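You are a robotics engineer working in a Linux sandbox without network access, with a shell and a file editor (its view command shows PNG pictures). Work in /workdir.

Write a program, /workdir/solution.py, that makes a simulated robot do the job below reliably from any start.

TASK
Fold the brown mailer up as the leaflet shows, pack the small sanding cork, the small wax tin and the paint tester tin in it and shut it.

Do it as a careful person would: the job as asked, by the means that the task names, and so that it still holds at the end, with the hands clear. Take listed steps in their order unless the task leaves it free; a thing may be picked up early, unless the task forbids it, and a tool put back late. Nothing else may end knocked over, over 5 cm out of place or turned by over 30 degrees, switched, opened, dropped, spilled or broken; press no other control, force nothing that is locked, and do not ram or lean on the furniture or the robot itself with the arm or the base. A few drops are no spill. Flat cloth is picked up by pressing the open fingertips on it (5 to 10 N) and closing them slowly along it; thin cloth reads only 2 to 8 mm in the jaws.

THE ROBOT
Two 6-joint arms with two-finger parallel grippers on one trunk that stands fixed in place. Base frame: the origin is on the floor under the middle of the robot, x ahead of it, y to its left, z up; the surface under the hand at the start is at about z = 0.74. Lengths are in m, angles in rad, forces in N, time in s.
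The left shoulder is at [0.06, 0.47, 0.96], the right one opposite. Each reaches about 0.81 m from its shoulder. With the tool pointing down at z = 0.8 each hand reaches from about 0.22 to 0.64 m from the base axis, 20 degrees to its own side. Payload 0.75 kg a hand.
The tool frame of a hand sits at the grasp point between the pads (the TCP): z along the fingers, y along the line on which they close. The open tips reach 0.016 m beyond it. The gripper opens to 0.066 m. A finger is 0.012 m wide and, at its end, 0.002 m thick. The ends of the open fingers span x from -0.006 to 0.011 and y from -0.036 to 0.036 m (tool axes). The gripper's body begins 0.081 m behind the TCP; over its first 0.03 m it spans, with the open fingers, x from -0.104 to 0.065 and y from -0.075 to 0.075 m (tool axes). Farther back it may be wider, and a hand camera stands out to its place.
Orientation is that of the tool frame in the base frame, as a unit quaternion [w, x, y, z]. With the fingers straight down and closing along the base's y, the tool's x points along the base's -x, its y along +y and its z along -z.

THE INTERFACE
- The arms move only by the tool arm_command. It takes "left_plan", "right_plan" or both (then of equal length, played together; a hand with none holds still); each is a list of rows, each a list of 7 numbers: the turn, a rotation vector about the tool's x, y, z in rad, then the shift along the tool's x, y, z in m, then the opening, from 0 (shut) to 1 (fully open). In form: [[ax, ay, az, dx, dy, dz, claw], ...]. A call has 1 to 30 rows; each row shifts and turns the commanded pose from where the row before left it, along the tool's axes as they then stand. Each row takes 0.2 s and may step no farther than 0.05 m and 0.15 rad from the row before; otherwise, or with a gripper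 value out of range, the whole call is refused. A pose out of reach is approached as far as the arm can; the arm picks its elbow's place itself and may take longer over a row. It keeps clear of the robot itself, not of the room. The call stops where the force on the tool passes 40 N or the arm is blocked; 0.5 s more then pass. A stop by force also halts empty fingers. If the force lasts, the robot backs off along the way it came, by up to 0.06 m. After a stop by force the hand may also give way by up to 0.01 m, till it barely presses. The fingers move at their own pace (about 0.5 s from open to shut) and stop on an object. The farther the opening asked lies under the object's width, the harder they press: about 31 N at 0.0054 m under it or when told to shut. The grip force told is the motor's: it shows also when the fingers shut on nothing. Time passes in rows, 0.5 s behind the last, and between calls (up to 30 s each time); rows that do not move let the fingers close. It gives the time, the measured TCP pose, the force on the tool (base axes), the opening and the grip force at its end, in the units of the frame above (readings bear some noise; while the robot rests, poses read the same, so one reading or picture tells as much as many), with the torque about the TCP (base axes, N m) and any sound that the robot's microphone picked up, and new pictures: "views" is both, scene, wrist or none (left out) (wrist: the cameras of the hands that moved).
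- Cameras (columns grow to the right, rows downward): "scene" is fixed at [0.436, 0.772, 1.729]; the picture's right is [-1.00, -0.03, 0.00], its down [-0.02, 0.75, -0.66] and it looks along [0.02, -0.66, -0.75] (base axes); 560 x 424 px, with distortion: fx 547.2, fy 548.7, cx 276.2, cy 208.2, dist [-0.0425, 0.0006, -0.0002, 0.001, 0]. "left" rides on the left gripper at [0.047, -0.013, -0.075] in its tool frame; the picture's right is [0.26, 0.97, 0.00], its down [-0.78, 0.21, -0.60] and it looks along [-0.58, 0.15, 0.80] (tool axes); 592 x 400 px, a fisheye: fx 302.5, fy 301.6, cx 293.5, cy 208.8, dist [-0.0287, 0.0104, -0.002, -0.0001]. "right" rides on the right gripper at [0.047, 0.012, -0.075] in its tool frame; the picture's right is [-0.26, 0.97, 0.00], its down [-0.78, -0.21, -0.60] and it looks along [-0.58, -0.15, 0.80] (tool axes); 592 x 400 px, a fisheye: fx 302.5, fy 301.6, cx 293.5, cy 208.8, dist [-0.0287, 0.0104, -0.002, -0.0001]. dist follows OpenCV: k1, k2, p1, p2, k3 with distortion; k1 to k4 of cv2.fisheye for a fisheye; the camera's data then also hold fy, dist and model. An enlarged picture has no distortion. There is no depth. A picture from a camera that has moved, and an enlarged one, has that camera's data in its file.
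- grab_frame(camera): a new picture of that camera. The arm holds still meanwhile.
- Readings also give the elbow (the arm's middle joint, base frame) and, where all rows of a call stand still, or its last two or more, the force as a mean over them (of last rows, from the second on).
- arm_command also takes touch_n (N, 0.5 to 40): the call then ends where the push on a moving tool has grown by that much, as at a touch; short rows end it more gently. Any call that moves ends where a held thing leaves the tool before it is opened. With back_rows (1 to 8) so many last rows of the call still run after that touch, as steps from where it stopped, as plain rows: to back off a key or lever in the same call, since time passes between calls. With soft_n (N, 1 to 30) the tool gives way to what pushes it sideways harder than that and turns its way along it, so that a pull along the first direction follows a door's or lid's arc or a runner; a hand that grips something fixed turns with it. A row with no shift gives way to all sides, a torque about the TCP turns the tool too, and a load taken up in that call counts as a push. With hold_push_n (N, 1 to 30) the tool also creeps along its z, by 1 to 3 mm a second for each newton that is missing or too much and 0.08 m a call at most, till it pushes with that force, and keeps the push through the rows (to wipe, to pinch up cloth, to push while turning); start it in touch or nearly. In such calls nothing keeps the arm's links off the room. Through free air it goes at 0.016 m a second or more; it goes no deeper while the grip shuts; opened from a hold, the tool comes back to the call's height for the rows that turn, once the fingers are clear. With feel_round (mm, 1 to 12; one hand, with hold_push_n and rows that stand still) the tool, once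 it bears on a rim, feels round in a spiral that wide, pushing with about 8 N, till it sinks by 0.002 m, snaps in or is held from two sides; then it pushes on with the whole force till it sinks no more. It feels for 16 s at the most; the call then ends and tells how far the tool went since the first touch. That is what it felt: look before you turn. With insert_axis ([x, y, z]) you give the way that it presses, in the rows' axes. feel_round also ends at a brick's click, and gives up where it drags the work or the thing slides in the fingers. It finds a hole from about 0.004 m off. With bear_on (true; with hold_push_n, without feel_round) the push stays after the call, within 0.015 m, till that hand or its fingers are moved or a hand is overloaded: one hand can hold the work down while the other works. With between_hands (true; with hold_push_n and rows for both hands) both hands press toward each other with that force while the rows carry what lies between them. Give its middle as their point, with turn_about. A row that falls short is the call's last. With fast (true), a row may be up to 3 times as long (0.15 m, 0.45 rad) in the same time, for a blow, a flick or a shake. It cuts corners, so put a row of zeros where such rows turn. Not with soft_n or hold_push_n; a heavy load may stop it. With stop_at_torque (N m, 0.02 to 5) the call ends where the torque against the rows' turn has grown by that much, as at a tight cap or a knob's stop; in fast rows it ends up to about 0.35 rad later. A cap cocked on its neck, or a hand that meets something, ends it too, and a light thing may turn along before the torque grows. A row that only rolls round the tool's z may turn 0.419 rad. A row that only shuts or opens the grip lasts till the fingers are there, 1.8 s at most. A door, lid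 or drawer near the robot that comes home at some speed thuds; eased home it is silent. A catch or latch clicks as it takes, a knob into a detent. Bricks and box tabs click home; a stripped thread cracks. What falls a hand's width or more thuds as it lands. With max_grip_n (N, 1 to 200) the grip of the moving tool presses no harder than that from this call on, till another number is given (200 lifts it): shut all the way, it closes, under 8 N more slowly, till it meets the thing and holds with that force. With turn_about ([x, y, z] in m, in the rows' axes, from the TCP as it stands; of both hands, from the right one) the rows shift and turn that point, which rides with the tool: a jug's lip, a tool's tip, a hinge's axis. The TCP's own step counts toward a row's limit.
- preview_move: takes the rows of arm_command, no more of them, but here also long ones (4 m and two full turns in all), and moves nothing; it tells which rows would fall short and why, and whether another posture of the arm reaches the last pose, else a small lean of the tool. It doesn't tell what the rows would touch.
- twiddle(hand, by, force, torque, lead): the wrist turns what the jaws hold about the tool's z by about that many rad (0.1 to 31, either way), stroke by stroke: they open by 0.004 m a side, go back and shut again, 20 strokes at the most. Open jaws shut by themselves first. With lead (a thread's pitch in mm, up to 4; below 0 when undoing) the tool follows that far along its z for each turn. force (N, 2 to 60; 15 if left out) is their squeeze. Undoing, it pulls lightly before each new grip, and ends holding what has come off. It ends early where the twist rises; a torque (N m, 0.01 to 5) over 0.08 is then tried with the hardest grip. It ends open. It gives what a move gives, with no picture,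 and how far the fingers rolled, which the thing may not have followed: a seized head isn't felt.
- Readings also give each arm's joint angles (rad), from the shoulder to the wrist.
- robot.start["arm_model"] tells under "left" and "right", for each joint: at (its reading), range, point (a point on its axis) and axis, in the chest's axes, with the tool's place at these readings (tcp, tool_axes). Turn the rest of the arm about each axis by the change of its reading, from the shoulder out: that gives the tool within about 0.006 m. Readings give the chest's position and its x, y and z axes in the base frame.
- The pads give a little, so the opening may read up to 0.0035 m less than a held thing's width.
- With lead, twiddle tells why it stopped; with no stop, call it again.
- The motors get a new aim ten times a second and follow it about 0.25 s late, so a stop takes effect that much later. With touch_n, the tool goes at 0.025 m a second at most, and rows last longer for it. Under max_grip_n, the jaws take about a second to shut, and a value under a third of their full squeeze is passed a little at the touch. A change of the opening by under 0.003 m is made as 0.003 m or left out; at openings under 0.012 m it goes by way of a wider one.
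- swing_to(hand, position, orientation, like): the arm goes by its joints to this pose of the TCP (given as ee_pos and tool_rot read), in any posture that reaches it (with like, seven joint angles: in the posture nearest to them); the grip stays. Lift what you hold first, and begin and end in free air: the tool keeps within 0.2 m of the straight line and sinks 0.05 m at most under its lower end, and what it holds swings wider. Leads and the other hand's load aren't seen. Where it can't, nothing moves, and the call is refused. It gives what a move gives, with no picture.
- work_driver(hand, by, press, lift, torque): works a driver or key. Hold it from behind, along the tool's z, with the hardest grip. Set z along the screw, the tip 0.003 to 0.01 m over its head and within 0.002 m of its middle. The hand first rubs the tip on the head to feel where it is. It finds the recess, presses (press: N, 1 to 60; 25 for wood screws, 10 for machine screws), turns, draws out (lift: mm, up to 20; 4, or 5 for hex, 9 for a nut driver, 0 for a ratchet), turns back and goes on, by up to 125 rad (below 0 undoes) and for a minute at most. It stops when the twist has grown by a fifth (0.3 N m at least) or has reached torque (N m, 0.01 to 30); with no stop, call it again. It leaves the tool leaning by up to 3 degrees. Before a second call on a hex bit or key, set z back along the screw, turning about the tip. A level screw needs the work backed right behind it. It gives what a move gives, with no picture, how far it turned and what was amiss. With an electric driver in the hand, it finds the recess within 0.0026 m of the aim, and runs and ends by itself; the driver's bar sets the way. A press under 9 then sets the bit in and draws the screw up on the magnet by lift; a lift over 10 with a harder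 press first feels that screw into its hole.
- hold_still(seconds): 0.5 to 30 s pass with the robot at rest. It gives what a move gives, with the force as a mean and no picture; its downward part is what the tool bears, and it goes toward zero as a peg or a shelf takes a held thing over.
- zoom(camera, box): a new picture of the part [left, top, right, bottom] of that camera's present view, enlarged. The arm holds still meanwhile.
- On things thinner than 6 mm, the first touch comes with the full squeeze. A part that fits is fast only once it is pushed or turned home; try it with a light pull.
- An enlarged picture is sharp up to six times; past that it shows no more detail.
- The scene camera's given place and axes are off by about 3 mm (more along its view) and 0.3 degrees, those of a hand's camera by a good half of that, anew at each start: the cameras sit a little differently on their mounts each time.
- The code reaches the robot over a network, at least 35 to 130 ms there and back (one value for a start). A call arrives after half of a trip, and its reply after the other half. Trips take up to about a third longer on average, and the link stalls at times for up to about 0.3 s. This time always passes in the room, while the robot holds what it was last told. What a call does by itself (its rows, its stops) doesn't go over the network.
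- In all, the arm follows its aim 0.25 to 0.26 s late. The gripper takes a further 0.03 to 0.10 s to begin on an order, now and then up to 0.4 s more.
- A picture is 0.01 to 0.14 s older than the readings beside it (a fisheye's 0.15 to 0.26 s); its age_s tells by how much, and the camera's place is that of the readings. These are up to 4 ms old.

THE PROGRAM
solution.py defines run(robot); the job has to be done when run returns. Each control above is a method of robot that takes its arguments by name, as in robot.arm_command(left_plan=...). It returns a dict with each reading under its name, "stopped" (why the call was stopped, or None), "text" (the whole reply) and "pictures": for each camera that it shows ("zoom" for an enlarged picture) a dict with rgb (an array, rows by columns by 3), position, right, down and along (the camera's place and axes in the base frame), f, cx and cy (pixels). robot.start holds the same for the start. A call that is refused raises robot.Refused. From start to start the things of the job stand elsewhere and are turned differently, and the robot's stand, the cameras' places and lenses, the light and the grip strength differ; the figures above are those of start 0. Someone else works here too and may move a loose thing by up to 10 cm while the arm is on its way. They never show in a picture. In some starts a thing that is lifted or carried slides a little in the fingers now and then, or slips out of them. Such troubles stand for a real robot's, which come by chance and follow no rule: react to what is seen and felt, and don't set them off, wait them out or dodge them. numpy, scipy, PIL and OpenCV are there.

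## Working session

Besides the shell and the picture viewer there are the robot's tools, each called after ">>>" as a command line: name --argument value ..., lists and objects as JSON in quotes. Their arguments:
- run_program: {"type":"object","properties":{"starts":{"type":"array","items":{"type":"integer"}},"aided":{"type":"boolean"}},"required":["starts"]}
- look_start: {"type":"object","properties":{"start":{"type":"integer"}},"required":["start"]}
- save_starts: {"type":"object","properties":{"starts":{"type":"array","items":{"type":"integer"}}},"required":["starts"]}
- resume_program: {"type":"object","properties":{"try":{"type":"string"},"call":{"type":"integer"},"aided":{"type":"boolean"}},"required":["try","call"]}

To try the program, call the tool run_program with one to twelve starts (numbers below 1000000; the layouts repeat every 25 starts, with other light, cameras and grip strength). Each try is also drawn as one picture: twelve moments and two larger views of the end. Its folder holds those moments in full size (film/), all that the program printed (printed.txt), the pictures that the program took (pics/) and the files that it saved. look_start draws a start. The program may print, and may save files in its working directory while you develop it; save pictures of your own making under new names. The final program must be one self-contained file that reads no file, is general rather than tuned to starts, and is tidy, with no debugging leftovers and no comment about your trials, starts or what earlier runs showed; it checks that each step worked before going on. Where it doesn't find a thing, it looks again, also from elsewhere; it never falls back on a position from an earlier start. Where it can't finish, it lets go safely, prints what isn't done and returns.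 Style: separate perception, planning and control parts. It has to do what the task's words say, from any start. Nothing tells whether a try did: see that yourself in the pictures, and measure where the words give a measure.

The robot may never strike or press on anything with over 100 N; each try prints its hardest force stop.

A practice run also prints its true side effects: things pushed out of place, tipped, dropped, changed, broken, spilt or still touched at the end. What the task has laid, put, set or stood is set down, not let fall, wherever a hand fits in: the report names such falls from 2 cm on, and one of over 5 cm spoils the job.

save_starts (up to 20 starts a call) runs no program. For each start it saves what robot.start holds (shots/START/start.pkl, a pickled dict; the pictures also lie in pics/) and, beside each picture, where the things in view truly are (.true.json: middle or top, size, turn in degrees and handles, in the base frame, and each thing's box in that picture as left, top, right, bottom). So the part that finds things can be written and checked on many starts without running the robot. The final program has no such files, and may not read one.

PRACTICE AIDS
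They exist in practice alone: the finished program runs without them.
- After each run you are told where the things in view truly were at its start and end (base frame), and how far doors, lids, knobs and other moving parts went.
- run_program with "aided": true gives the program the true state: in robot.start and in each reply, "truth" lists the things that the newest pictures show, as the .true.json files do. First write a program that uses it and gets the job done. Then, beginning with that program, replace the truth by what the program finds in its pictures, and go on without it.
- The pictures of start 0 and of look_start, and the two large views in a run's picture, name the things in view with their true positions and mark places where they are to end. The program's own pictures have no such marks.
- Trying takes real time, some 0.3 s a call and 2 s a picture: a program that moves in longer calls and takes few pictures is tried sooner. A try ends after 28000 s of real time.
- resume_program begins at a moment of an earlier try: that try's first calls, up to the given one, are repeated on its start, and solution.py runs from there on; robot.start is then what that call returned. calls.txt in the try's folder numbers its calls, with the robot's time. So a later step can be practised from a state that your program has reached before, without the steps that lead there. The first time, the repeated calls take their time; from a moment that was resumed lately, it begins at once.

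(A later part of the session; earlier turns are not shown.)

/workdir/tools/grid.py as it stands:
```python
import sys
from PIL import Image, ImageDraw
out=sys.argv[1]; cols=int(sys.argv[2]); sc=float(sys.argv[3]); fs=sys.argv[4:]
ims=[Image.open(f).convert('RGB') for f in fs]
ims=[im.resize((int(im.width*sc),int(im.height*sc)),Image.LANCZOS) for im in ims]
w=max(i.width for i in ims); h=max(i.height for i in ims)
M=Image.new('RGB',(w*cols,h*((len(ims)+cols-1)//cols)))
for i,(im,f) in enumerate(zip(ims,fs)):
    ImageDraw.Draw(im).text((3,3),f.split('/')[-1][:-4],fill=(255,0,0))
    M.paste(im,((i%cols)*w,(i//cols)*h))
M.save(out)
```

```bash
cd /workdir && wc -l src/*.py exp/*.py tools/*.py && cat mk.sh last.sh
```

```text
   221 src/a_geom.py
   134 src/b_model.py
   456 src/c_percept.py
   428 src/d_plan.py
   103 src/d_room.py
   219 src/e_control.py
   453 src/f_job.py
    31 exp/base0.py
   150 exp/dev.py
     2 exp/full.py
     2 exp/x.py
     9 tools/c1.py
     5 tools/c2.py
    17 tools/c3.py
    19 tools/c4.py
    25 tools/c5.py
    16 tools/c6.py
    12 tools/cal0.py
    26 tools/cal1.py
    18 tools/cam.py
    63 tools/clear.py
    53 tools/dry.py
    11 tools/dryclear.py
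     5 tools/ed.py
    52 tools/fit0.py
    11 tools/grid.py
    21 tools/grip0.py
    20 tools/jm.py
    17 tools/kp.py
     5 tools/kp2.py
    17 tools/mont.py
    32 tools/opt.py
    20 tools/p1.py
    16 tools/p2.py
    34 tools/p3.py
    36 tools/p4.py
    19 tools/p5.py
    31 tools/p6.py
     9 tools/p7.py
     5 tools/p8.py
    21 tools/p9.py
     9 tools/plat.py
    12 tools/plot.py
    26 tools/rec.py
    15 tools/rect0.py
    12 tools/s1.py
    16 tools/s10.py
    16 tools/s11.py
    13 tools/s12.py
     3 tools/s13.py
    11 tools/s14.py
    24 tools/s2.py
    12 tools/s3.py
    16 tools/s4.py
    15 tools/s5.py
     9 tools/s6.py
     7 tools/s7.py
     7 tools/s8.py
    18 tools/s9.py
     4 tools/t1.py
    14 tools/top.py
    13 tools/truthgeo.py
  3116 total
#!/bin/bash
# mk.sh exp/x.py [checkpoint.pkl]
cd /workdir; cat src/*.py exp/dev.py > solution.py
[ -n "$2" ] && echo "CK='$(base64 -w0 $2)'" >> solution.py
cat $1 >> solution.py; python3 -c "import ast;ast.parse(open('solution.py').read())"; date
#!/bin/bash
cd /workdir; date; D=$(ls -d runs/* | tail -1); echo $D; cat $D/log.txt; P=$(ls $D/pics/*.png | grep -v /000_ | tail -${1:-9}); [ -n "$P" ] && python3 tools/grid.py view/a.png ${2:-3} ${3:-0.8} $P
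```

```bash
cd /workdir && cat src/a_geom.py src/b_model.py
```

```text
import re
from functools import cached_property
from itertools import product
from typing import NamedTuple

import cv2
import numpy as np
from scipy.ndimage import map_coordinates
from scipy.optimize import least_squares
from scipy.spatial import ConvexHull
from scipy.spatial.distance import cdist
from scipy.spatial.transform import Rotation

# ======================================================================================
# Geometry and kinematics. Lengths are in mm, joint angles in rad, other angles in degrees.
# ======================================================================================

LEFT, RIGHT = 1, -1
SIDES = (LEFT, RIGHT)
NAME = {LEFT: "left", RIGHT: "right"}
TABLE_Z = 740.0
EX, EY, EZ = np.eye(3)

UPPER_ARM = np.array([59.55, 0.0, 300.0])
FOREARM, HAND_LENGTH = 300.0, 199.8
JOINT_LOW = np.array([-3.05, -1.81, 0.04, -3.05, 0.03, -3.05])  # the wrist keeps to one side of straight
JOINT_HIGH = np.array([3.05, 1.22, 3.10, 3.05, 2.19, 3.05])
TIP = np.array([3.0, 0.0, 16.0])  # middle of the shut fingertips in the tool frame
FULL_OPENING = 66.0


def unit(v):
    v = np.asarray(v, float)
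    return v / (np.linalg.norm(v, axis=-1, keepdims=True) + 1e-12)


def sind(a):
    return np.sin(np.radians(a))


def cosd(a):
    return np.cos(np.radians(a))


def wrap(a):
    return (a + 180.0) % 360.0 - 180.0


def heading(v):
    return np.degrees(np.arctan2(v[1], v[0]))


def turn(axis, degrees):
    return cv2.Rodrigues(np.radians(degrees) * unit(axis))[0]


def rotvec(R):
    return Rotation.from_matrix(R).as_rotvec()


def pose(R=None, p=(0, 0, 0)):
    T = np.eye(4)
    if R is not None:
        T[:3, :3] = R
    T[:3, 3] = p
    return T


def inverse(T):
    return pose(T[:3, :3].T, -T[:3, :3].T @ T[:3, 3])


def apply(T, points):
    return np.asarray(points, float) @ T[:3, :3].T + T[:3, 3]


def turn_about(point, axis, degrees):
    R = turn(axis, degrees)
    return pose(R, point - R @ point)


def shifted(T, by):
    return pose(p=by) @ T


def nudge(x):
    """The pose for a small shift (mm) and turn (rad), given as six numbers."""
    return pose(cv2.Rodrigues(np.array(x[3:6], float))[0], x[:3])


def as_nudge(T):
    return np.r_[T[:3, 3], rotvec(T[:3, :3])]


def on_table(x, y, yaw):
    return pose(turn(EZ, yaw), (x, y, TABLE_Z))


def place_of(frame):
    return np.array([*frame[:2, 3], heading(frame[:3, 0])])


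def blend(A, B, s):
    """The pose a share s of the way from A to B; the fingertips go straight."""
    R = A[:3, :3] @ cv2.Rodrigues(s * rotvec(A[:3, :3].T @ B[:3, :3]))[0]
    return pose(R, (1 - s) * apply(A, TIP) + s * apply(B, TIP) - R @ TIP)


def _rz(a):
    c, s = np.cos(a), np.sin(a)
    return np.array([[c, -s, 0], [s, c, 0], [0, 0, 1.0]])


def _ry(a):
    c, s = np.cos(a), np.sin(a)
    return np.array([[c, 0, s], [0, 1.0, 0], [-s, 0, c]])


def shoulder(side):
    return np.array([60.0, 470.0 * side, 960.0])


def _links(side, q):
    """Joint axes, a point on each, and the tool pose. Both arms use the right arm's joint signs here."""
    upper = _rz(q[0]) @ _ry(q[1])
    fore = upper @ _ry(q[2]) @ _rz(q[3])
    R = fore @ _ry(q[4]) @ _rz(q[5])
    elbow = shoulder(side) + upper @ UPPER_ARM
    wrist = elbow + FOREARM * fore[:, 2]
    axes = np.array([EZ, upper[:, 1], upper[:, 1], fore[:, 2], fore[:, 1], R[:, 2]])
    points = np.array([shoulder(side), shoulder(side), elbow, wrist, wrist, wrist])
    return axes, points, pose(R, wrist + HAND_LENGTH * R[:, 2])


def forward(side, q):
    return _links(side, q)[2]


def jacobian(side, q, point=TIP):
    """Shift of a point of the tool (first three rows) and turn of the tool, for each joint."""
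    axes, points, T = _links(side, q)
    return np.hstack([np.cross(axes, apply(T, point) - points), axes]).T


def solve_arm(side, T, margin=0.0):
    """Joint angles for a tool pose; None if it is out of reach or within `margin` of a limit."""
    w = T[:3, 3] - HAND_LENGTH * T[:3, 2] - shoulder(side)
    upper, kink = np.linalg.norm(UPPER_ARM), np.arctan2(UPPER_ARM[0], UPPER_ARM[2])
    reach = np.linalg.norm(w)
    if not 120 < reach < upper + FOREARM - 1 - 100 * margin:
        return None
    bend = np.arccos((reach**2 - upper**2 - FOREARM**2) / (2 * upper * FOREARM))
    lean = np.arctan2(np.hypot(w[0], w[1]), w[2]) - np.arctan2(FOREARM * np.sin(bend), upper + FOREARM * np.cos(bend))
    waist = np.arctan2(w[1], w[0])
    M = (_rz(waist) @ _ry(lean + bend)).T @ T[:3, :3]
    q = np.array([waist, lean - kink, bend + kink, np.arctan2(M[1, 2], M[0, 2]),
                  np.arccos(np.clip(M[2, 2], -1, 1)), np.arctan2(M[2, 1], -M[2, 0])])
    return q if np.all(q > JOINT_LOW + margin) and np.all(q < JOINT_HIGH - margin) else None


class Linkage(NamedTuple):
    """An arm as it truly is: its camera's pose on the hand, the errors of its joint readings, and that of its base."""

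    side: int
    mount: np.ndarray
    offsets: np.ndarray = np.zeros(6)
    base: np.ndarray = np.eye(4)

    def tool(self, q):
        return self.base @ forward(self.side, q + self.offsets)

    def joints(self, T):
        q = solve_arm(self.side, inverse(self.base) @ T)
        if q is None or np.any(q - self.offsets > JOINT_HIGH) or np.any(q - self.offsets < JOINT_LOW):
            raise Trouble(f"the {NAME[self.side]} hand cannot reach {np.round(T[:3, 3])}")
        return q - self.offsets


class Step(NamedTuple):
    """A waypoint of a hand: its pose, its opening, and the force (N) that its fingertips exert."""

    pose: np.ndarray
    opening: float
    push: np.ndarray = np.zeros(3)

    def placed(self, frame):
        return Step(frame @ self.pose, self.opening, frame[:3, :3] @ self.push)

    def mirrored(self, side):
        """A step planned for the left hand, as the hand on `side` makes it."""
        S = np.diag([1.0, side, 1.0, 1.0])
        return Step(S @ self.pose @ S, self.opening, S[:3, :3] @ self.push)

    def moved(self, by):
        return Step(shifted(self.pose, by), self.opening)

    def pushing(self, push):
        return Step(self.pose, self.opening, np.asarray(push, float))

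    def opened(self, opening):
        return Step(self.pose, opening, self.push)

    @property
    def lowest(self):
        """The lowest corner of the fingertips."""
        ys = self.opening / 2 + np.array([0.0, 2.0])
        corners = apply(self.pose, [(x, y, TIP[2]) for x in (-2.5, 8.5) for y in (*ys, *-ys)])
        return corners[corners[:, 2].argmin()]

    def resting_at(self, level):
        return self.moved((level - self.lowest[2]) * EZ)

    def toward(self, other, s):
        return Step(blend(self.pose, other.pose, s), (1 - s) * self.opening + s * other.opening,
                    (1 - s) * self.push + s * other.push)


class Trouble(Exception):
    """A step could not be done."""


# ======================================================================================
# The mailer. Its frame lies on the table under the middle of the floor panel:
# x (u) runs toward the lid, y (v) to the left, z up. Panels are given as they lie flat.
# ======================================================================================

CARD = 2.7
HALF_DEPTH, HALF_WIDTH, WALL = 54.0, 88.3, 58.0
EAR_V, WALL_TOP_V, INNER_V, INNER_END_V = 85.0, 146.4, 153.2, 207.7
LID_U, TUCK_U, TUCK_END_U, WING_V = 112.0, 216.0, 266.7, 77.0
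EAR_END_V, WING_END_V = 133.7, 125.3


class Panel:
    """A stiff panel on a crease. `creased` lists the polygon's sides that are creases, not cuts."""

    def __init__(self, parent, hinge, outward, polygon, creased):
        self.parent = parent
        self.hinge = np.array([*hinge, CARD / 2])
        self.outward = np.array([*outward, 0.0])
        self.axis = np.cross(self.outward, EZ)
        self.polygon = np.array(polygon, float)
        self.creased = [i % len(polygon) for i in creased]

    def turned(self, angle):
        return turn_about(self.hinge, self.axis, angle)


def _both_halves(half):
    return half + [(u, -v) for u, v in half[::-1]]


def _build_panels():
    panels = {
        "floor": Panel(None, (0, 0), (1, 0), _both_halves([(-54, 88.3), (54, 88.3)]), [0, 1, 2, 3]),
        "front": Panel("floor", (-HALF_DEPTH, 0), (-1, 0),
                       _both_halves([(-54, 85), (-112, 85), (-112, 10.5), (-104.5, 7.4), (-101.5, 0.1)]), [0, -2, -1]),
        "back": Panel("floor", (HALF_DEPTH, 0), (1, 0), _both_halves([(54, 85), (112, 85)]), [0, 1, 2, 3]),
        "lid": Panel("back", (LID_U, 0), (1, 0), _both_halves([(112, 77), (216, 77)]), [0, 1, 2, 3]),
        "tuck": Panel("lid", (TUCK_U, 0), (1, 0), _both_halves(
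            [(216, 72.3), (246.7, 72.3), (254.4, 70.8), (260.8, 66.4), (265.2, 60), (266.7, 52.3)]), [-1]),
    }
    ear = [(57, 85), (57, 129.7), (61, 133.7), (93.7, 133.7), (108.2, 109.3), (109.2, 85)]
    wing = [(114, 77), (116, 87.3), (122.3, 97.3), (130.7, 107), (143, 116.7), (158, 125.3), (191.7, 125.3), (208.5, 77)]
    inner = [(50.7, 153.2), (48, 207.7), (39, 207.7), (37, 210.7), (20, 210.7), (18, 207.7)]
    for s in SIDES:
        for name, parent, polygon, creased in (
            ("front ear", "front", [(-u, v) for u, v in ear], [-1]),
            ("back ear", "back", ear, [-1]),
            ("outer", "floor", [(-55, 88.3), (-55, 146.4), (55, 146.4), (55, 88.3)], [1, 3]),
            ("top", ("outer", s), [(-51, 146.4), (-51, 153.2), (51, 153.2), (51, 146.4)], [1, 3]),
            ("inner", ("top", s), [(-u, v) for u, v in inner] + inner[::-1], [-1]),
            ("wing", "lid", wing, [-1]),
        ):
            panels[name, s] = Panel(parent, (0, s * polygon[0][1]), (0, s), [(u, s * v) for u, v in polygon], creased)
    return panels


PANELS = _build_panels()
BACK, FRONT = 1, -1
WALL_AT = {BACK: "back", FRONT: "front"}
EAR_AT = {BACK: "back ear", FRONT: "front ear"}


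def label(name):
    return name if isinstance(name, str) else f"{NAME[name[1]]} {name[0]}"


def hangs_on(name, other):
    return name is not None and (name == other or hangs_on(PANELS[name].parent, other))


def as_left(name, side):
    """What a panel is to the left hand, if it is `name` to the hand on `side`."""
    return name if isinstance(name, str) else (name[0], name[1] * side)


def kept(angle, seconds=1.0):
    """About where a crease comes to rest after it has been held at `angle`."""
    return np.interp(seconds, [1, 6, 20], [0.52, 0.62, 0.655]) * (angle - 12.5)


class Mailer:
    """Where the mailer lies and how far each crease is folded."""

    def __init__(self, frame, folds=None):
        self.frame = frame
        self.folds = {name: 0.0 for name in PANELS} | (folds or {})

    def folded(self, folds):
        return Mailer(self.frame, self.folds | folds)

    def folds_from(self, side):
        return {as_left(name, side): angle for name, angle in self.folds.items()}

    def placement(self, name):
        """Takes a point of a panel from the flat blank to the mailer's frame."""
        panel = PANELS[name]
        if panel.parent is None:
            return np.eye(4)
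        return self.placement(panel.parent) @ panel.turned(self.folds[name])

    def placements(self):
        """For each panel, the pose that takes its points from the flat blank to the base frame."""
        placed = {None: self.frame}
        for name, panel in PANELS.items():
            placed[name] = placed[panel.parent] @ panel.turned(self.folds[name]) if self.folds[name] else placed[panel.parent]
        return np.array([placed[name] for name in PANELS])


class Thing(NamedTuple):
    """A thing to pack. Its frame lies under its middle; the jaws close along its y, across `width`.

    Its top's colour, against the table's, is given by ranges of log(red / blue) and of how much log(red / green) exceeds a third of that.
    """

    name: str
    length: float
    width: float
    height: float
    is_round: bool
    brownness: tuple
    redness: tuple

    @property
    def radius(self):
        return self.width / 2 if self.is_round else np.hypot(self.length, self.width) / 2


CORK = Thing("sanding cork", 68.0, 44.0, 19.0, False, (0.47, 1.2), (0.01, 0.2))
WAX = Thing("wax tin", 50.0, 50.0, 20.0, True, (-0.1, 0.3), (-0.12, -0.012))
PAINT = Thing("paint tester tin", 44.0, 44.0, 26.0, True, (0.4, 1.4), (-0.2, -0.005))
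THINGS = (CORK, WAX, PAINT)
```

```bash
cd /workdir && cat src/d_plan.py
```

```text
# ======================================================================================
# Planning. Strokes are lists of steps for the left hand in the mailer's frame; the right hand
# mirrors them. `end` is BACK or FRONT.
# ======================================================================================

WIDE = 62.0
SKIN = CARD / 2 + 1.0  # from the middle of the card to the middle of a fingertip that touches it
NEAR_BENCH = on_table(305, 0, 0)  # where both hands can work on the mailer while its lid lies flat
BENCH = on_table(428, 0, 0)  # and once the lid is up
SIDE_BENCH = {side: on_table(425, -33 * side, 0) for side in SIDES}
PACKING_BENCH = on_table(420, 42, 0)  # where the left hand reaches down into the box
NIP_FORCE = 7.0
TABLE_EDGE = 285.0  # from here on there is table under a fingertip


def hand(point, tilt, roll, opening=0.0, jaw=0):
    """The step that puts a fingertip (`jaw` +1 or -1), or the middle between both, at `point`.

    The hand leans outward by `tilt`. At `roll` 0 the jaw +1 lies toward the lid and the hand's camera
    outward; at 90 that jaw lies outward and the camera toward the front.
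    """
    upright = np.array([[0, 1.0, 0], [1, 0, 0], [0, 0, -1]])
    R = turn(EX, -tilt) @ turn(EZ, roll) @ upright
    return Step(pose(R, point - R @ (TIP + jaw * (opening / 2 + 1) * EY)), opening)


def pinch(folds, name, point, toward, face=1, opening=0.0, jaw=0):
    """Jaws round a panel, the fingertips at its `point` and pointing `toward` a heading, both as it lay flat.

    With `face` 1 the jaw +1 is on the panel's outside. With a `jaw` given, that one touches the panel.
    """
    z, y = np.array([cosd(toward), sind(toward), 0]), -face * EZ
    R = np.stack([np.cross(y, z), y, z], 1)
    touching = TIP + jaw * max(opening - CARD, 0) / 2 * EY
    return Step(Mailer(None, folds).placement(name) @ pose(R, [*point, CARD / 2] - R @ touching), opening)


def backed_off(step, distance):
    return step.moved(-distance * step.pose[:3, 2])


# ---- looking


def aimed(tips, target, roll):
    """Open jaws at `tips`, with the hand's camera looking past them at `target` (base frame)."""
    ray = unit(np.subtract(target, tips))
    R = turn(EZ, heading(ray) + 90) @ hand(np.zeros(3), np.degrees(np.arccos(-ray[2])), roll).pose[:3, :3] @ turn(EY, 26)
    return Step(pose(R, tips - R @ TIP), FULL_OPENING)


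LOOKOUTS = [hand(np.array(tips), 19, roll, FULL_OPENING).placed(BENCH)
            for tips, roll in (((-35, 205, 175), 0), ((-110, 200, 210), 25), ((25, 240, 240), -10))]
ASIDE = hand(np.array([-70, 340, 200]), 19, 0, FULL_OPENING).placed(BENCH)


def calibration_views(side, frame, extra_height):
    """Looks at the blank from postures that differ in every joint."""
    target = apply(frame, [50, 0, 0]) * [1, side, 1]
    origin = np.array([0, max(target[1] * 0.7, -70), TABLE_Z + extra_height])
    views = (((430, 230, 100), 0), ((440, 120, 130), -85), ((370, 30, 150), -40), ((290, 60, 140), 30), ((330, 190, 110), 85))
    steps = [aimed(origin + tips, target, roll).mirrored(side) for tips, roll in views]
    return [step for step in steps if reaches(side, [step, step])]


def looking_down(side, point):
    way = (shoulder(side) - point) * [1, 1, 0]
    tips = point + unit(way) * np.interp(np.linalg.norm(way), [300, 700], [30, 200]) + 170 * EZ
    return aimed(tips * [1, side, 1], point * [1, side, 1], 0).mirrored(side)


def search_views(near):
    """Sides and steps from which the hands see all of the table in reach; the nearest first."""
    points = [np.array([x, y, TABLE_Z]) for x, y in ((450, 130), (330, 200), (560, 200), (380, 430), (500, -60), (330, -80), (420, -280))]
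    points.sort(key=lambda point: np.linalg.norm(point - near))
    return [(side, looking_down(side, point)) for point in points for side in SIDES if side * point[1] > 0]


# ---- holding and moving the mailer


def floor_hold():
    return hand([-16, 56, 0], 53, 0, 36).resting_at(CARD).pushing(-20 * EZ)


def flap_hold():
    return hand([0, 140, 0], 45, 0, 60).resting_at(CARD).pushing(-14 * EZ)


def rim_hold():
    """Both fingertips on top of a finished side wall, clear of the way of the lid's wing."""
    step = hand([-10, 0, 0], 58, 0, 50).resting_at(WALL + CARD)
    return step.moved((HALF_WIDTH - 2.8 - step.lowest[1]) * EY).pushing([0, -3, -15])


def front_hold(folds):
    """A grip on the front wall: as it is taken, and with the wall set upright."""
    return [pinch({"front": wall}, "front", (-88, 35), -32, -1) for wall in (folds["front"], 90)]


def back_ear_hold(folds):
    """A grip on a back ear that keeps the back wall from leaning out under the lid's weight."""
    ear = "back ear", LEFT
    return [flap_held(folds | {"back": wall}, ear, folds[ear]) for wall in (folds["back"], 87)]


def is_near(frame, target, way=15.0, angle=5.0):
    change = inverse(target) @ frame
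    return np.hypot(*change[:2, 3]) < way and abs(heading(change[:3, 0])) < angle


def dragging(side, name, frames):
    """Steps (base frame) in which a hand presses on the middle of a flat panel and takes it along; or None."""
    middle = np.array([*(PANELS[name].polygon.min(0) + PANELS[name].polygon.max(0)) / 2, CARD])
    points, halfway = np.array([apply(frame, middle) for frame in frames]), frames[len(frames) // 2]
    pushes = 3 * unit(np.diff(points, axis=0, prepend=points[:1])) - 6 * EZ
    to_shoulder = heading(apply(inverse(halfway), shoulder(side)) - middle) - 90 * side
    for tilt, swing in product((28, 45), (15, -15)):
        step = hand(np.zeros(3), tilt, 0, 20).mirrored(side).placed(pose(turn(EZ, to_shoulder - side * swing), middle))
        steps = [step.resting_at(CARD).placed(frame).pushing(push) for frame, push in zip(frames, pushes)]
        whole = [backed_off(steps[0], 80)] + steps + [backed_off(steps[-1], 80)]
        if points[:, 0].min() > TABLE_EDGE and reaches(side, whole) and min(hand_gap(s, [STAND]) for s in whole) > 15:
            return steps
    return None


def drag(mailer, target):
    """For each hand that takes part, steps (base frame) that drag the mailer toward `target`; and where it gets to.

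    It takes two hands, far apart, to turn it.
    """
    level = [name for name, T in zip(PANELS, mailer.placements())
             if T[2, 2] > cosd(6) and np.ptp(PANELS[name].polygon, axis=0).prod() > 5000]
    start, change = place_of(mailer.frame), place_of(target) - place_of(mailer.frame)
    change[2] = wrap(change[2])
    for share in (1, 0.7, 0.5, 0.3):
        frames = [on_table(*start + change * np.minimum([1.5 * s, 1.5 * s, s], 1)) for s in np.linspace(0, share, 7)]
        ways = [[way for name in level if (way := dragging(side, name, frames))] for side in SIDES]
        options = []
        for left, right in product(*ways):
            apart = np.array([a.lowest - b.lowest for a, b in zip(left, right)])
            if np.linalg.norm(apart[0]) > 210 and apart[:, 1].min() > 90:
                options.append((1.2 * np.linalg.norm(apart[0]) - apart[:, 1].min(), {LEFT: left, RIGHT: right}))
        if options:
            return min(options, key=lambda option: option[0])[1], frames[-1]
    frames = [on_table(*start + change * [s, s, 0]) for s in np.linspace(0, 1, 7)]
    for side, name in product(SIDES, level):
        if way := dragging(side, name, frames):
            return {side: way}, frames[-1]
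    raise Trouble("the mailer lies out of reach")


def reaches(side, steps):
    """Whether an arm can go through these steps (base frame) without a twirl of its wrist."""
    joints = [solve_arm(side, blend(a.pose, b.pose, s), 0.06) for a, b in zip(steps, steps[1:]) for s in (0, 0.33, 0.67, 1)]
    return all(q is not None and q[4] > 0.25 for q in joints) and np.abs(np.diff(joints, axis=0)).max() < 1.5


# ---- lifting flaps off the table


def at_edge(point, tilt=5.0):
    return hand(point, tilt, 90, WIDE, 1)


def nip_arc(start, radius, top):
    """A fingertip that presses against a flap's cut edge carries it up by friction."""
    return [at_edge(start + radius * np.array([0, cosd(a) - 1, sind(a)]), 5 - a / 4)
            .pushing([0, -NIP_FORCE * cosd(a), -NIP_FORCE * sind(a)]) for a in np.linspace(0, top, 5)[1:]]


# ---- front and back wall


def ear_held_low(end, wall, ear=50.0, opening=0.0):
    name = EAR_AT[end], LEFT
    return pinch({WALL_AT[end]: wall, name: ear}, name, (end * 92, 94), -118 if end == BACK else -70, 1, opening, 1)


def under_ear(end):
    """The outer jaw slides under a raised ear as a wedge, and the jaws shut on it."""
    slide = [hand([end * u, v, z], 58, 90, WIDE, 1) for u, v, z in ((82, 146, 12), (82, 141, 3), (84, 124, 3), (90, 102, 5))]
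    return slide + [ear_held_low(end, 0, 45, WIDE)] + [ear_held_low(end, 0, 50, w) for w in (50, 40, 30, 20, 10, 0, 0)]


def wall_raised(end, angles):
    return [ear_held_low(end, a, np.interp(a, [0, 60, 80], [50, 40, 30] if end == BACK else [50, 48, 48])) for a in angles]


def wall_led(end, wall, ear=None):
    """A grip on an ear by which its wall can be bent right over: the ear is turned so that the hand stays aloft."""
    name = EAR_AT[end], LEFT
    if ear is None:
        ear = np.interp(wall, [60, 80, 105, 135], [25, 12, -15, -20])
    return pinch({WALL_AT[end]: wall, name: ear}, name, (end * 90, 106), -90 - end * 38, -end)


def wall_overbent(end, mailer):
    """Steps (base frame) in which the right hand bends a wall over, and steps that bring it back and onto the bench."""
    halfway = on_table(380, 0, 12) if end == BACK else shifted(BENCH, 12 * EX)

    def led(frame, *angles):
        return wall_led(end, *angles).mirrored(RIGHT).placed(frame)

    over = [led(blend(mailer.frame, halfway, np.interp(angle, [60, 120], [0, 1])), angle)
            for angle in np.linspace(mailer.folds[WALL_AT[end]], 146, 11)[1:]]
    back = [led(halfway, *angles) for angles in ((130,), (118,), (105,), (94, -10), (84, -4))]
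    return over, back + [led(BENCH, 84, 2 * end)]


# ---- ears, wings and tuck flap


class Flap(NamedTuple):
    """How a free flap is gripped to turn it, and how the jaws come at it to crimp its crease."""

    grip: tuple
    toward: tuple  # at the start, the middle and the end of the turn
    face: int
    crimp_toward: float = 0.0
    crimp_radius: float = 0.0
    crimp_force: float = 0.0


FLAPS = {
    ("back ear", LEFT): Flap((88, 108), (-138, -141, -134), 1, -120, 24, 1.5),
    ("front ear", LEFT): Flap((-88, 108), (-16,) * 3, -1, -60, 24, 1.5),
    ("wing", LEFT): Flap((167, 106), (-150,) * 3, 1, -120, 34, 2.5),
    "tuck": Flap((246, 57), (-105,) * 3, -1),
}


def flap_held(folds, name, angle):
    flap = FLAPS[name]
    return pinch(folds | {name: angle}, name, flap.grip, np.interp(angle, [0, 55, 120], flap.toward), flap.face)


def crimp(folds, name):
    """One jaw sweeps a flap round from behind; then both press it down on the panel that bears it."""
    panel, flap = PANELS[name], FLAPS[name]
    foot, radius = panel.hinge + flap.grip[0] * EX, flap.crimp_radius

    def sweep(angle):
        height = radius * sind(angle) - SKIN * cosd(angle)
        opening = height + np.interp(angle - folds[name], [-25, 15], [10, 2.3])
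        point = foot + (radius * cosd(angle) + SKIN * sind(angle)) * panel.outward
        step = pinch({}, "floor", point[:2], flap.crimp_toward, flap.face, opening).moved((height - opening / 2 - 1) * EZ)
        push = -flap.crimp_force * np.clip((angle - folds[name]) / 50, 0, 1) * panel.outward
        return step.pushing(push).placed(Mailer(None, folds).placement(panel.parent))

    return [sweep(angle) for angle in (*np.linspace(min(folds[name] - 30, 60), 120, 6), 140, 157, 172)]


# ---- side walls


def on_inner(outer, top, inner):
    """Where (v, z) a fingertip touches the outside of the inner wall."""
    mailer = Mailer(None, {("outer", LEFT): outer, ("top", LEFT): top, ("inner", LEFT): inner})
    return apply(mailer.placement(("inner", LEFT)), [0, INNER_V + 20, -1])[1:]


def side_lift(mailer, side):
    """How high the free edge of a side stands."""
    return apply(mailer.placement(("inner", side)), [0, side * INNER_END_V, 0])[2]


def side_raised():
    """The outer jaw slides under the inner wall, raises the side and lays the inner wall level."""

    def outer_jaw(place, lean):
        point = np.array([-15.0, *place])
        return hand(point, 58 - lean / 3, 90, WIDE, 1).placed(turn_about(point, EY, -lean))

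    slide = [outer_jaw(place, 0) for place in ((222, 12), (217, 3), (195, 3), (172, 4))]
    return slide + [outer_jaw(on_inner(*folds), folds[0] / 9) for folds in (
        (10, 12, 12), (30, 10, 10), (50, 10, 10), (70, 12, 12), (90, 16, 14), (91, 32, 18), (91, 48, 22), (91, 62, 26))]


def astride(place, tilt, opening, jaw):
    """The jaws on either side of a side wall, with the inner (+1) or outer (-1) fingertip at `place` (v, z)."""
    point = np.array([-18.0, *place])
    return hand(point, tilt, -90, opening, jaw).placed(turn_about(point, EY, -7))


def side_pinched(height, opening):
    return astride((HALF_WIDTH + SKIN, height), 0, opening, -1)


def side_rolled():
    """The inner jaw tips the inner wall into the box; then the jaws go down wide and gather the side at its foot."""
    tipping = [astride(on_inner(*folds), 12, WIDE, 1)
               for folds in ((40, 15, 5), (65, 25, 10), (88, 40, 20), (88, 62, 28), (86, 72, 40))]
    closing = [astride(on_inner(88, 72, 40), 12, w, 1) for w in (50, 40)]
    sinking = [astride((HALF_WIDTH + SKIN + 1, z), tilt, w, -1)
               for z, tilt, w in ((48, 10, 29), (42, 6, 26), (34, 2, 26), (24, 0, 30), (18, 0, 33), (10, 0, 35))]
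    return tipping + closing + sinking + [side_pinched(10, w) for w in (29, 23, 17, 9.5)]


def tabs_seated():
    """The jaws ease off and rise, close lightly, and rub the inner wall down till its tabs drop into their slots."""
    low, high = side_pinched(10, 9.5), side_pinched(15, 9.5)
    return [low.opened(14), high.opened(14), high.opened(14)], [high] * 4 + [side_pinched(2, 9.5)]


def side_released():
    return [side_pinched(15, 10).opened(22), astride((85, 76), 14, 0, 1).opened(22)]


# ---- lid


def lid_led(lid, tuck, reach=30.0):
    """One fingertip on the outside of the lid and one on that of the tuck flap, `reach` from their crease."""
    mailer = Mailer(None, {"back": 90, "lid": lid, "tuck": tuck})
    on_lid = apply(mailer.placement("lid"), [TUCK_U - 20, 0, -0.5])
    on_tuck = apply(mailer.placement("tuck"), [TUCK_U + reach, 0, -0.5])
    lean = np.interp(lid, [0, 60], [62, 9])
    y = unit(on_lid - on_tuck)
    z = cosd(lean) * np.cross(EY, y) - sind(lean) * EY
    R = np.stack([np.cross(y, z), y, z], 1)
    return Step(pose(R, (on_lid + on_tuck) / 2 - R @ (TIP + 5 * EX)), np.linalg.norm(on_lid - on_tuck))


def lid_pressed(lid, opening=0.0):
    point = apply(Mailer(None, {"back": 90, "lid": lid}).placement("lid"), [TUCK_U - 18, 0, -1])
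    return hand(point, 11, 0, opening, 1)


def lid_tucked(lid, tuck):
    """Brings the lid down while it curls the tuck flap in, until that is behind the front wall."""
    stages = [(20, 58), (32, 78), (42, 98), (50, 114), (62, 116), (68, 112, 26), (73, 108, 22)]
    return ([lid_led(lid, tuck - 10, 25)] + [lid_led(max(a, lid), max(b, tuck), *reach) for a, b, *reach in stages]
            + [lid_led(74, 60, 20), lid_pressed(76, 20)])


# ---- things


class Berth(NamedTuple):
    """Where a thing is set down in the box, how the hand leans meanwhile, and how far it is then pushed outward."""

    u: float
    v: float
    yaw: float
    tilt: float
    outward: float


BERTHS = {CORK: Berth(2, -28, 0, 16, 24), WAX: Berth(-17, 24, 0, 5, 26), PAINT: Berth(23, 9, -20, 27, 0)}
PARKING_YAW = 60.0
PARKING = [on_table(x, y, PARKING_YAW) for x in range(330, 451, 20) for y in range(400, 526, 25)]
HANDOVER = [on_table(x, y, 40) for x in range(320, 421, 25) for y in range(20, 146, 25)]
LOW_CARRY, HIGH_CARRY = 38.0, 80.0
REACHING_LEANS = [(0, 0), (-15, 0), (-30, 0), (-42, 0), (-47, 1), (-47, -1)]


def at_thing(yaw, tilt, askew=0):
    """Jaws round a thing, in its frame. The hand leans back from the heading `yaw` by `tilt`, and to one side if `askew`."""
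    R = turn(EZ, yaw + 14 * askew) @ turn(EX, -13 * askew) @ turn(EY, -tilt) @ turn(EX, 180)
    return Step(pose(R, -R @ TIP), 0.0).resting_at(6 + 3 * abs(askew))


def thing_block(thing, place):
    return block(place, (-thing.length / 2, -thing.width / 2, 0), (thing.length / 2, thing.width / 2, thing.height))


def in_the_way(place):
    """Whether a thing lies where the blank or the hands will pass while the mailer is folded."""
    return place[1, 3] < 370


def in_the_box(place, mailer):
    return np.all(np.abs(apply(inverse(mailer.frame), place[:3, 3])) < [HALF_DEPTH, HALF_WIDTH, WALL / 2])


def grasps(thing, place, side, leans, blocks):
    """The ways for a hand to take a thing, best first, as steps in the thing's frame."""
    options = []
    for tilt, askew in leans:
        for yaw in range(0, 360, 15 if thing.is_round else 180):
            grasp = at_thing(yaw, tilt, askew)
            step = grasp.placed(place).opened(FULL_OPENING)
            if reaches(side, [hovering(step), step, step.moved(LOW_CARRY * EZ)]):
                twist = abs(wrap(heading(step.pose[:3, 0]) - PARKING_YAW))
                options.append((abs(tilt) / 15 + 3 * abs(askew) + twist / 500 + max(10 - hand_gap(step, blocks + [STAND]), 0), grasp))
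    return [grasp for _, grasp in sorted(options, key=lambda option: option[0])]


def hovering(step):
    return backed_off(step, 65).opened(FULL_OPENING)


def transfer(thing, place, side, spots, blocks):
    """Steps (base frame) that take a thing from its place to the first of the `spots` that will do; or None."""
    for grasp in grasps(thing, place, side, REACHING_LEANS, blocks):
        start = grasp.placed(place)
        for spot in spots:
            ends = [grasp.placed(spot @ pose(turn(EZ, yaw))) for yaw in range(0, 360, 45 if thing.is_round else 180)]
            for end in sorted(ends, key=lambda step: -step.pose[:3, 1] @ start.pose[:3, 1]):
                steps = [start, start.moved(LOW_CARRY * EZ), end.moved(LOW_CARRY * EZ), end]
                if hand_gap(end.opened(FULL_OPENING), blocks + [STAND]) > 5 and reaches(side, steps):
                    return steps
    return None


def stowing(thing, place, frame, blocks):
    """Steps (base frame) in which the left hand takes a thing from its place to its berth in the box; or None."""
    berth = BERTHS[thing]
    end = at_thing(berth.yaw, berth.tilt).moved([berth.u, berth.v, CARD])
    beside = end.moved([-45 - berth.u, 175 - berth.v, 0])
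    lift, way = HIGH_CARRY, [end.moved([-20 * sind(berth.tilt), 0, HIGH_CARRY]), end]
    if apply(inverse(frame), place[:3, 3])[1] > 175:
        lift, way = LOW_CARRY, [beside.moved(LOW_CARRY * EZ), beside.moved(HIGH_CARRY * EZ)] + way
    for grasp in grasps(thing, place, LEFT, [(berth.tilt, 0)], blocks):
        steps = [grasp.placed(place), grasp.placed(place).moved(lift * EZ)] + [step.placed(frame) for step in way]
        if reaches(LEFT, steps):
            return steps
    return None


def pushed_out(step, berth):
    """The inner finger pushes a thing toward the side wall, while the hand leans away from that wall."""
    sign = np.sign(berth.v)
    inner_tip = apply(step.pose, TIP) - sign * step.opening / 2 * EY
    return step.placed(turn_about(inner_tip, EX, sign * berth.outward * 0.75)).moved(sign * berth.outward * EY)
```

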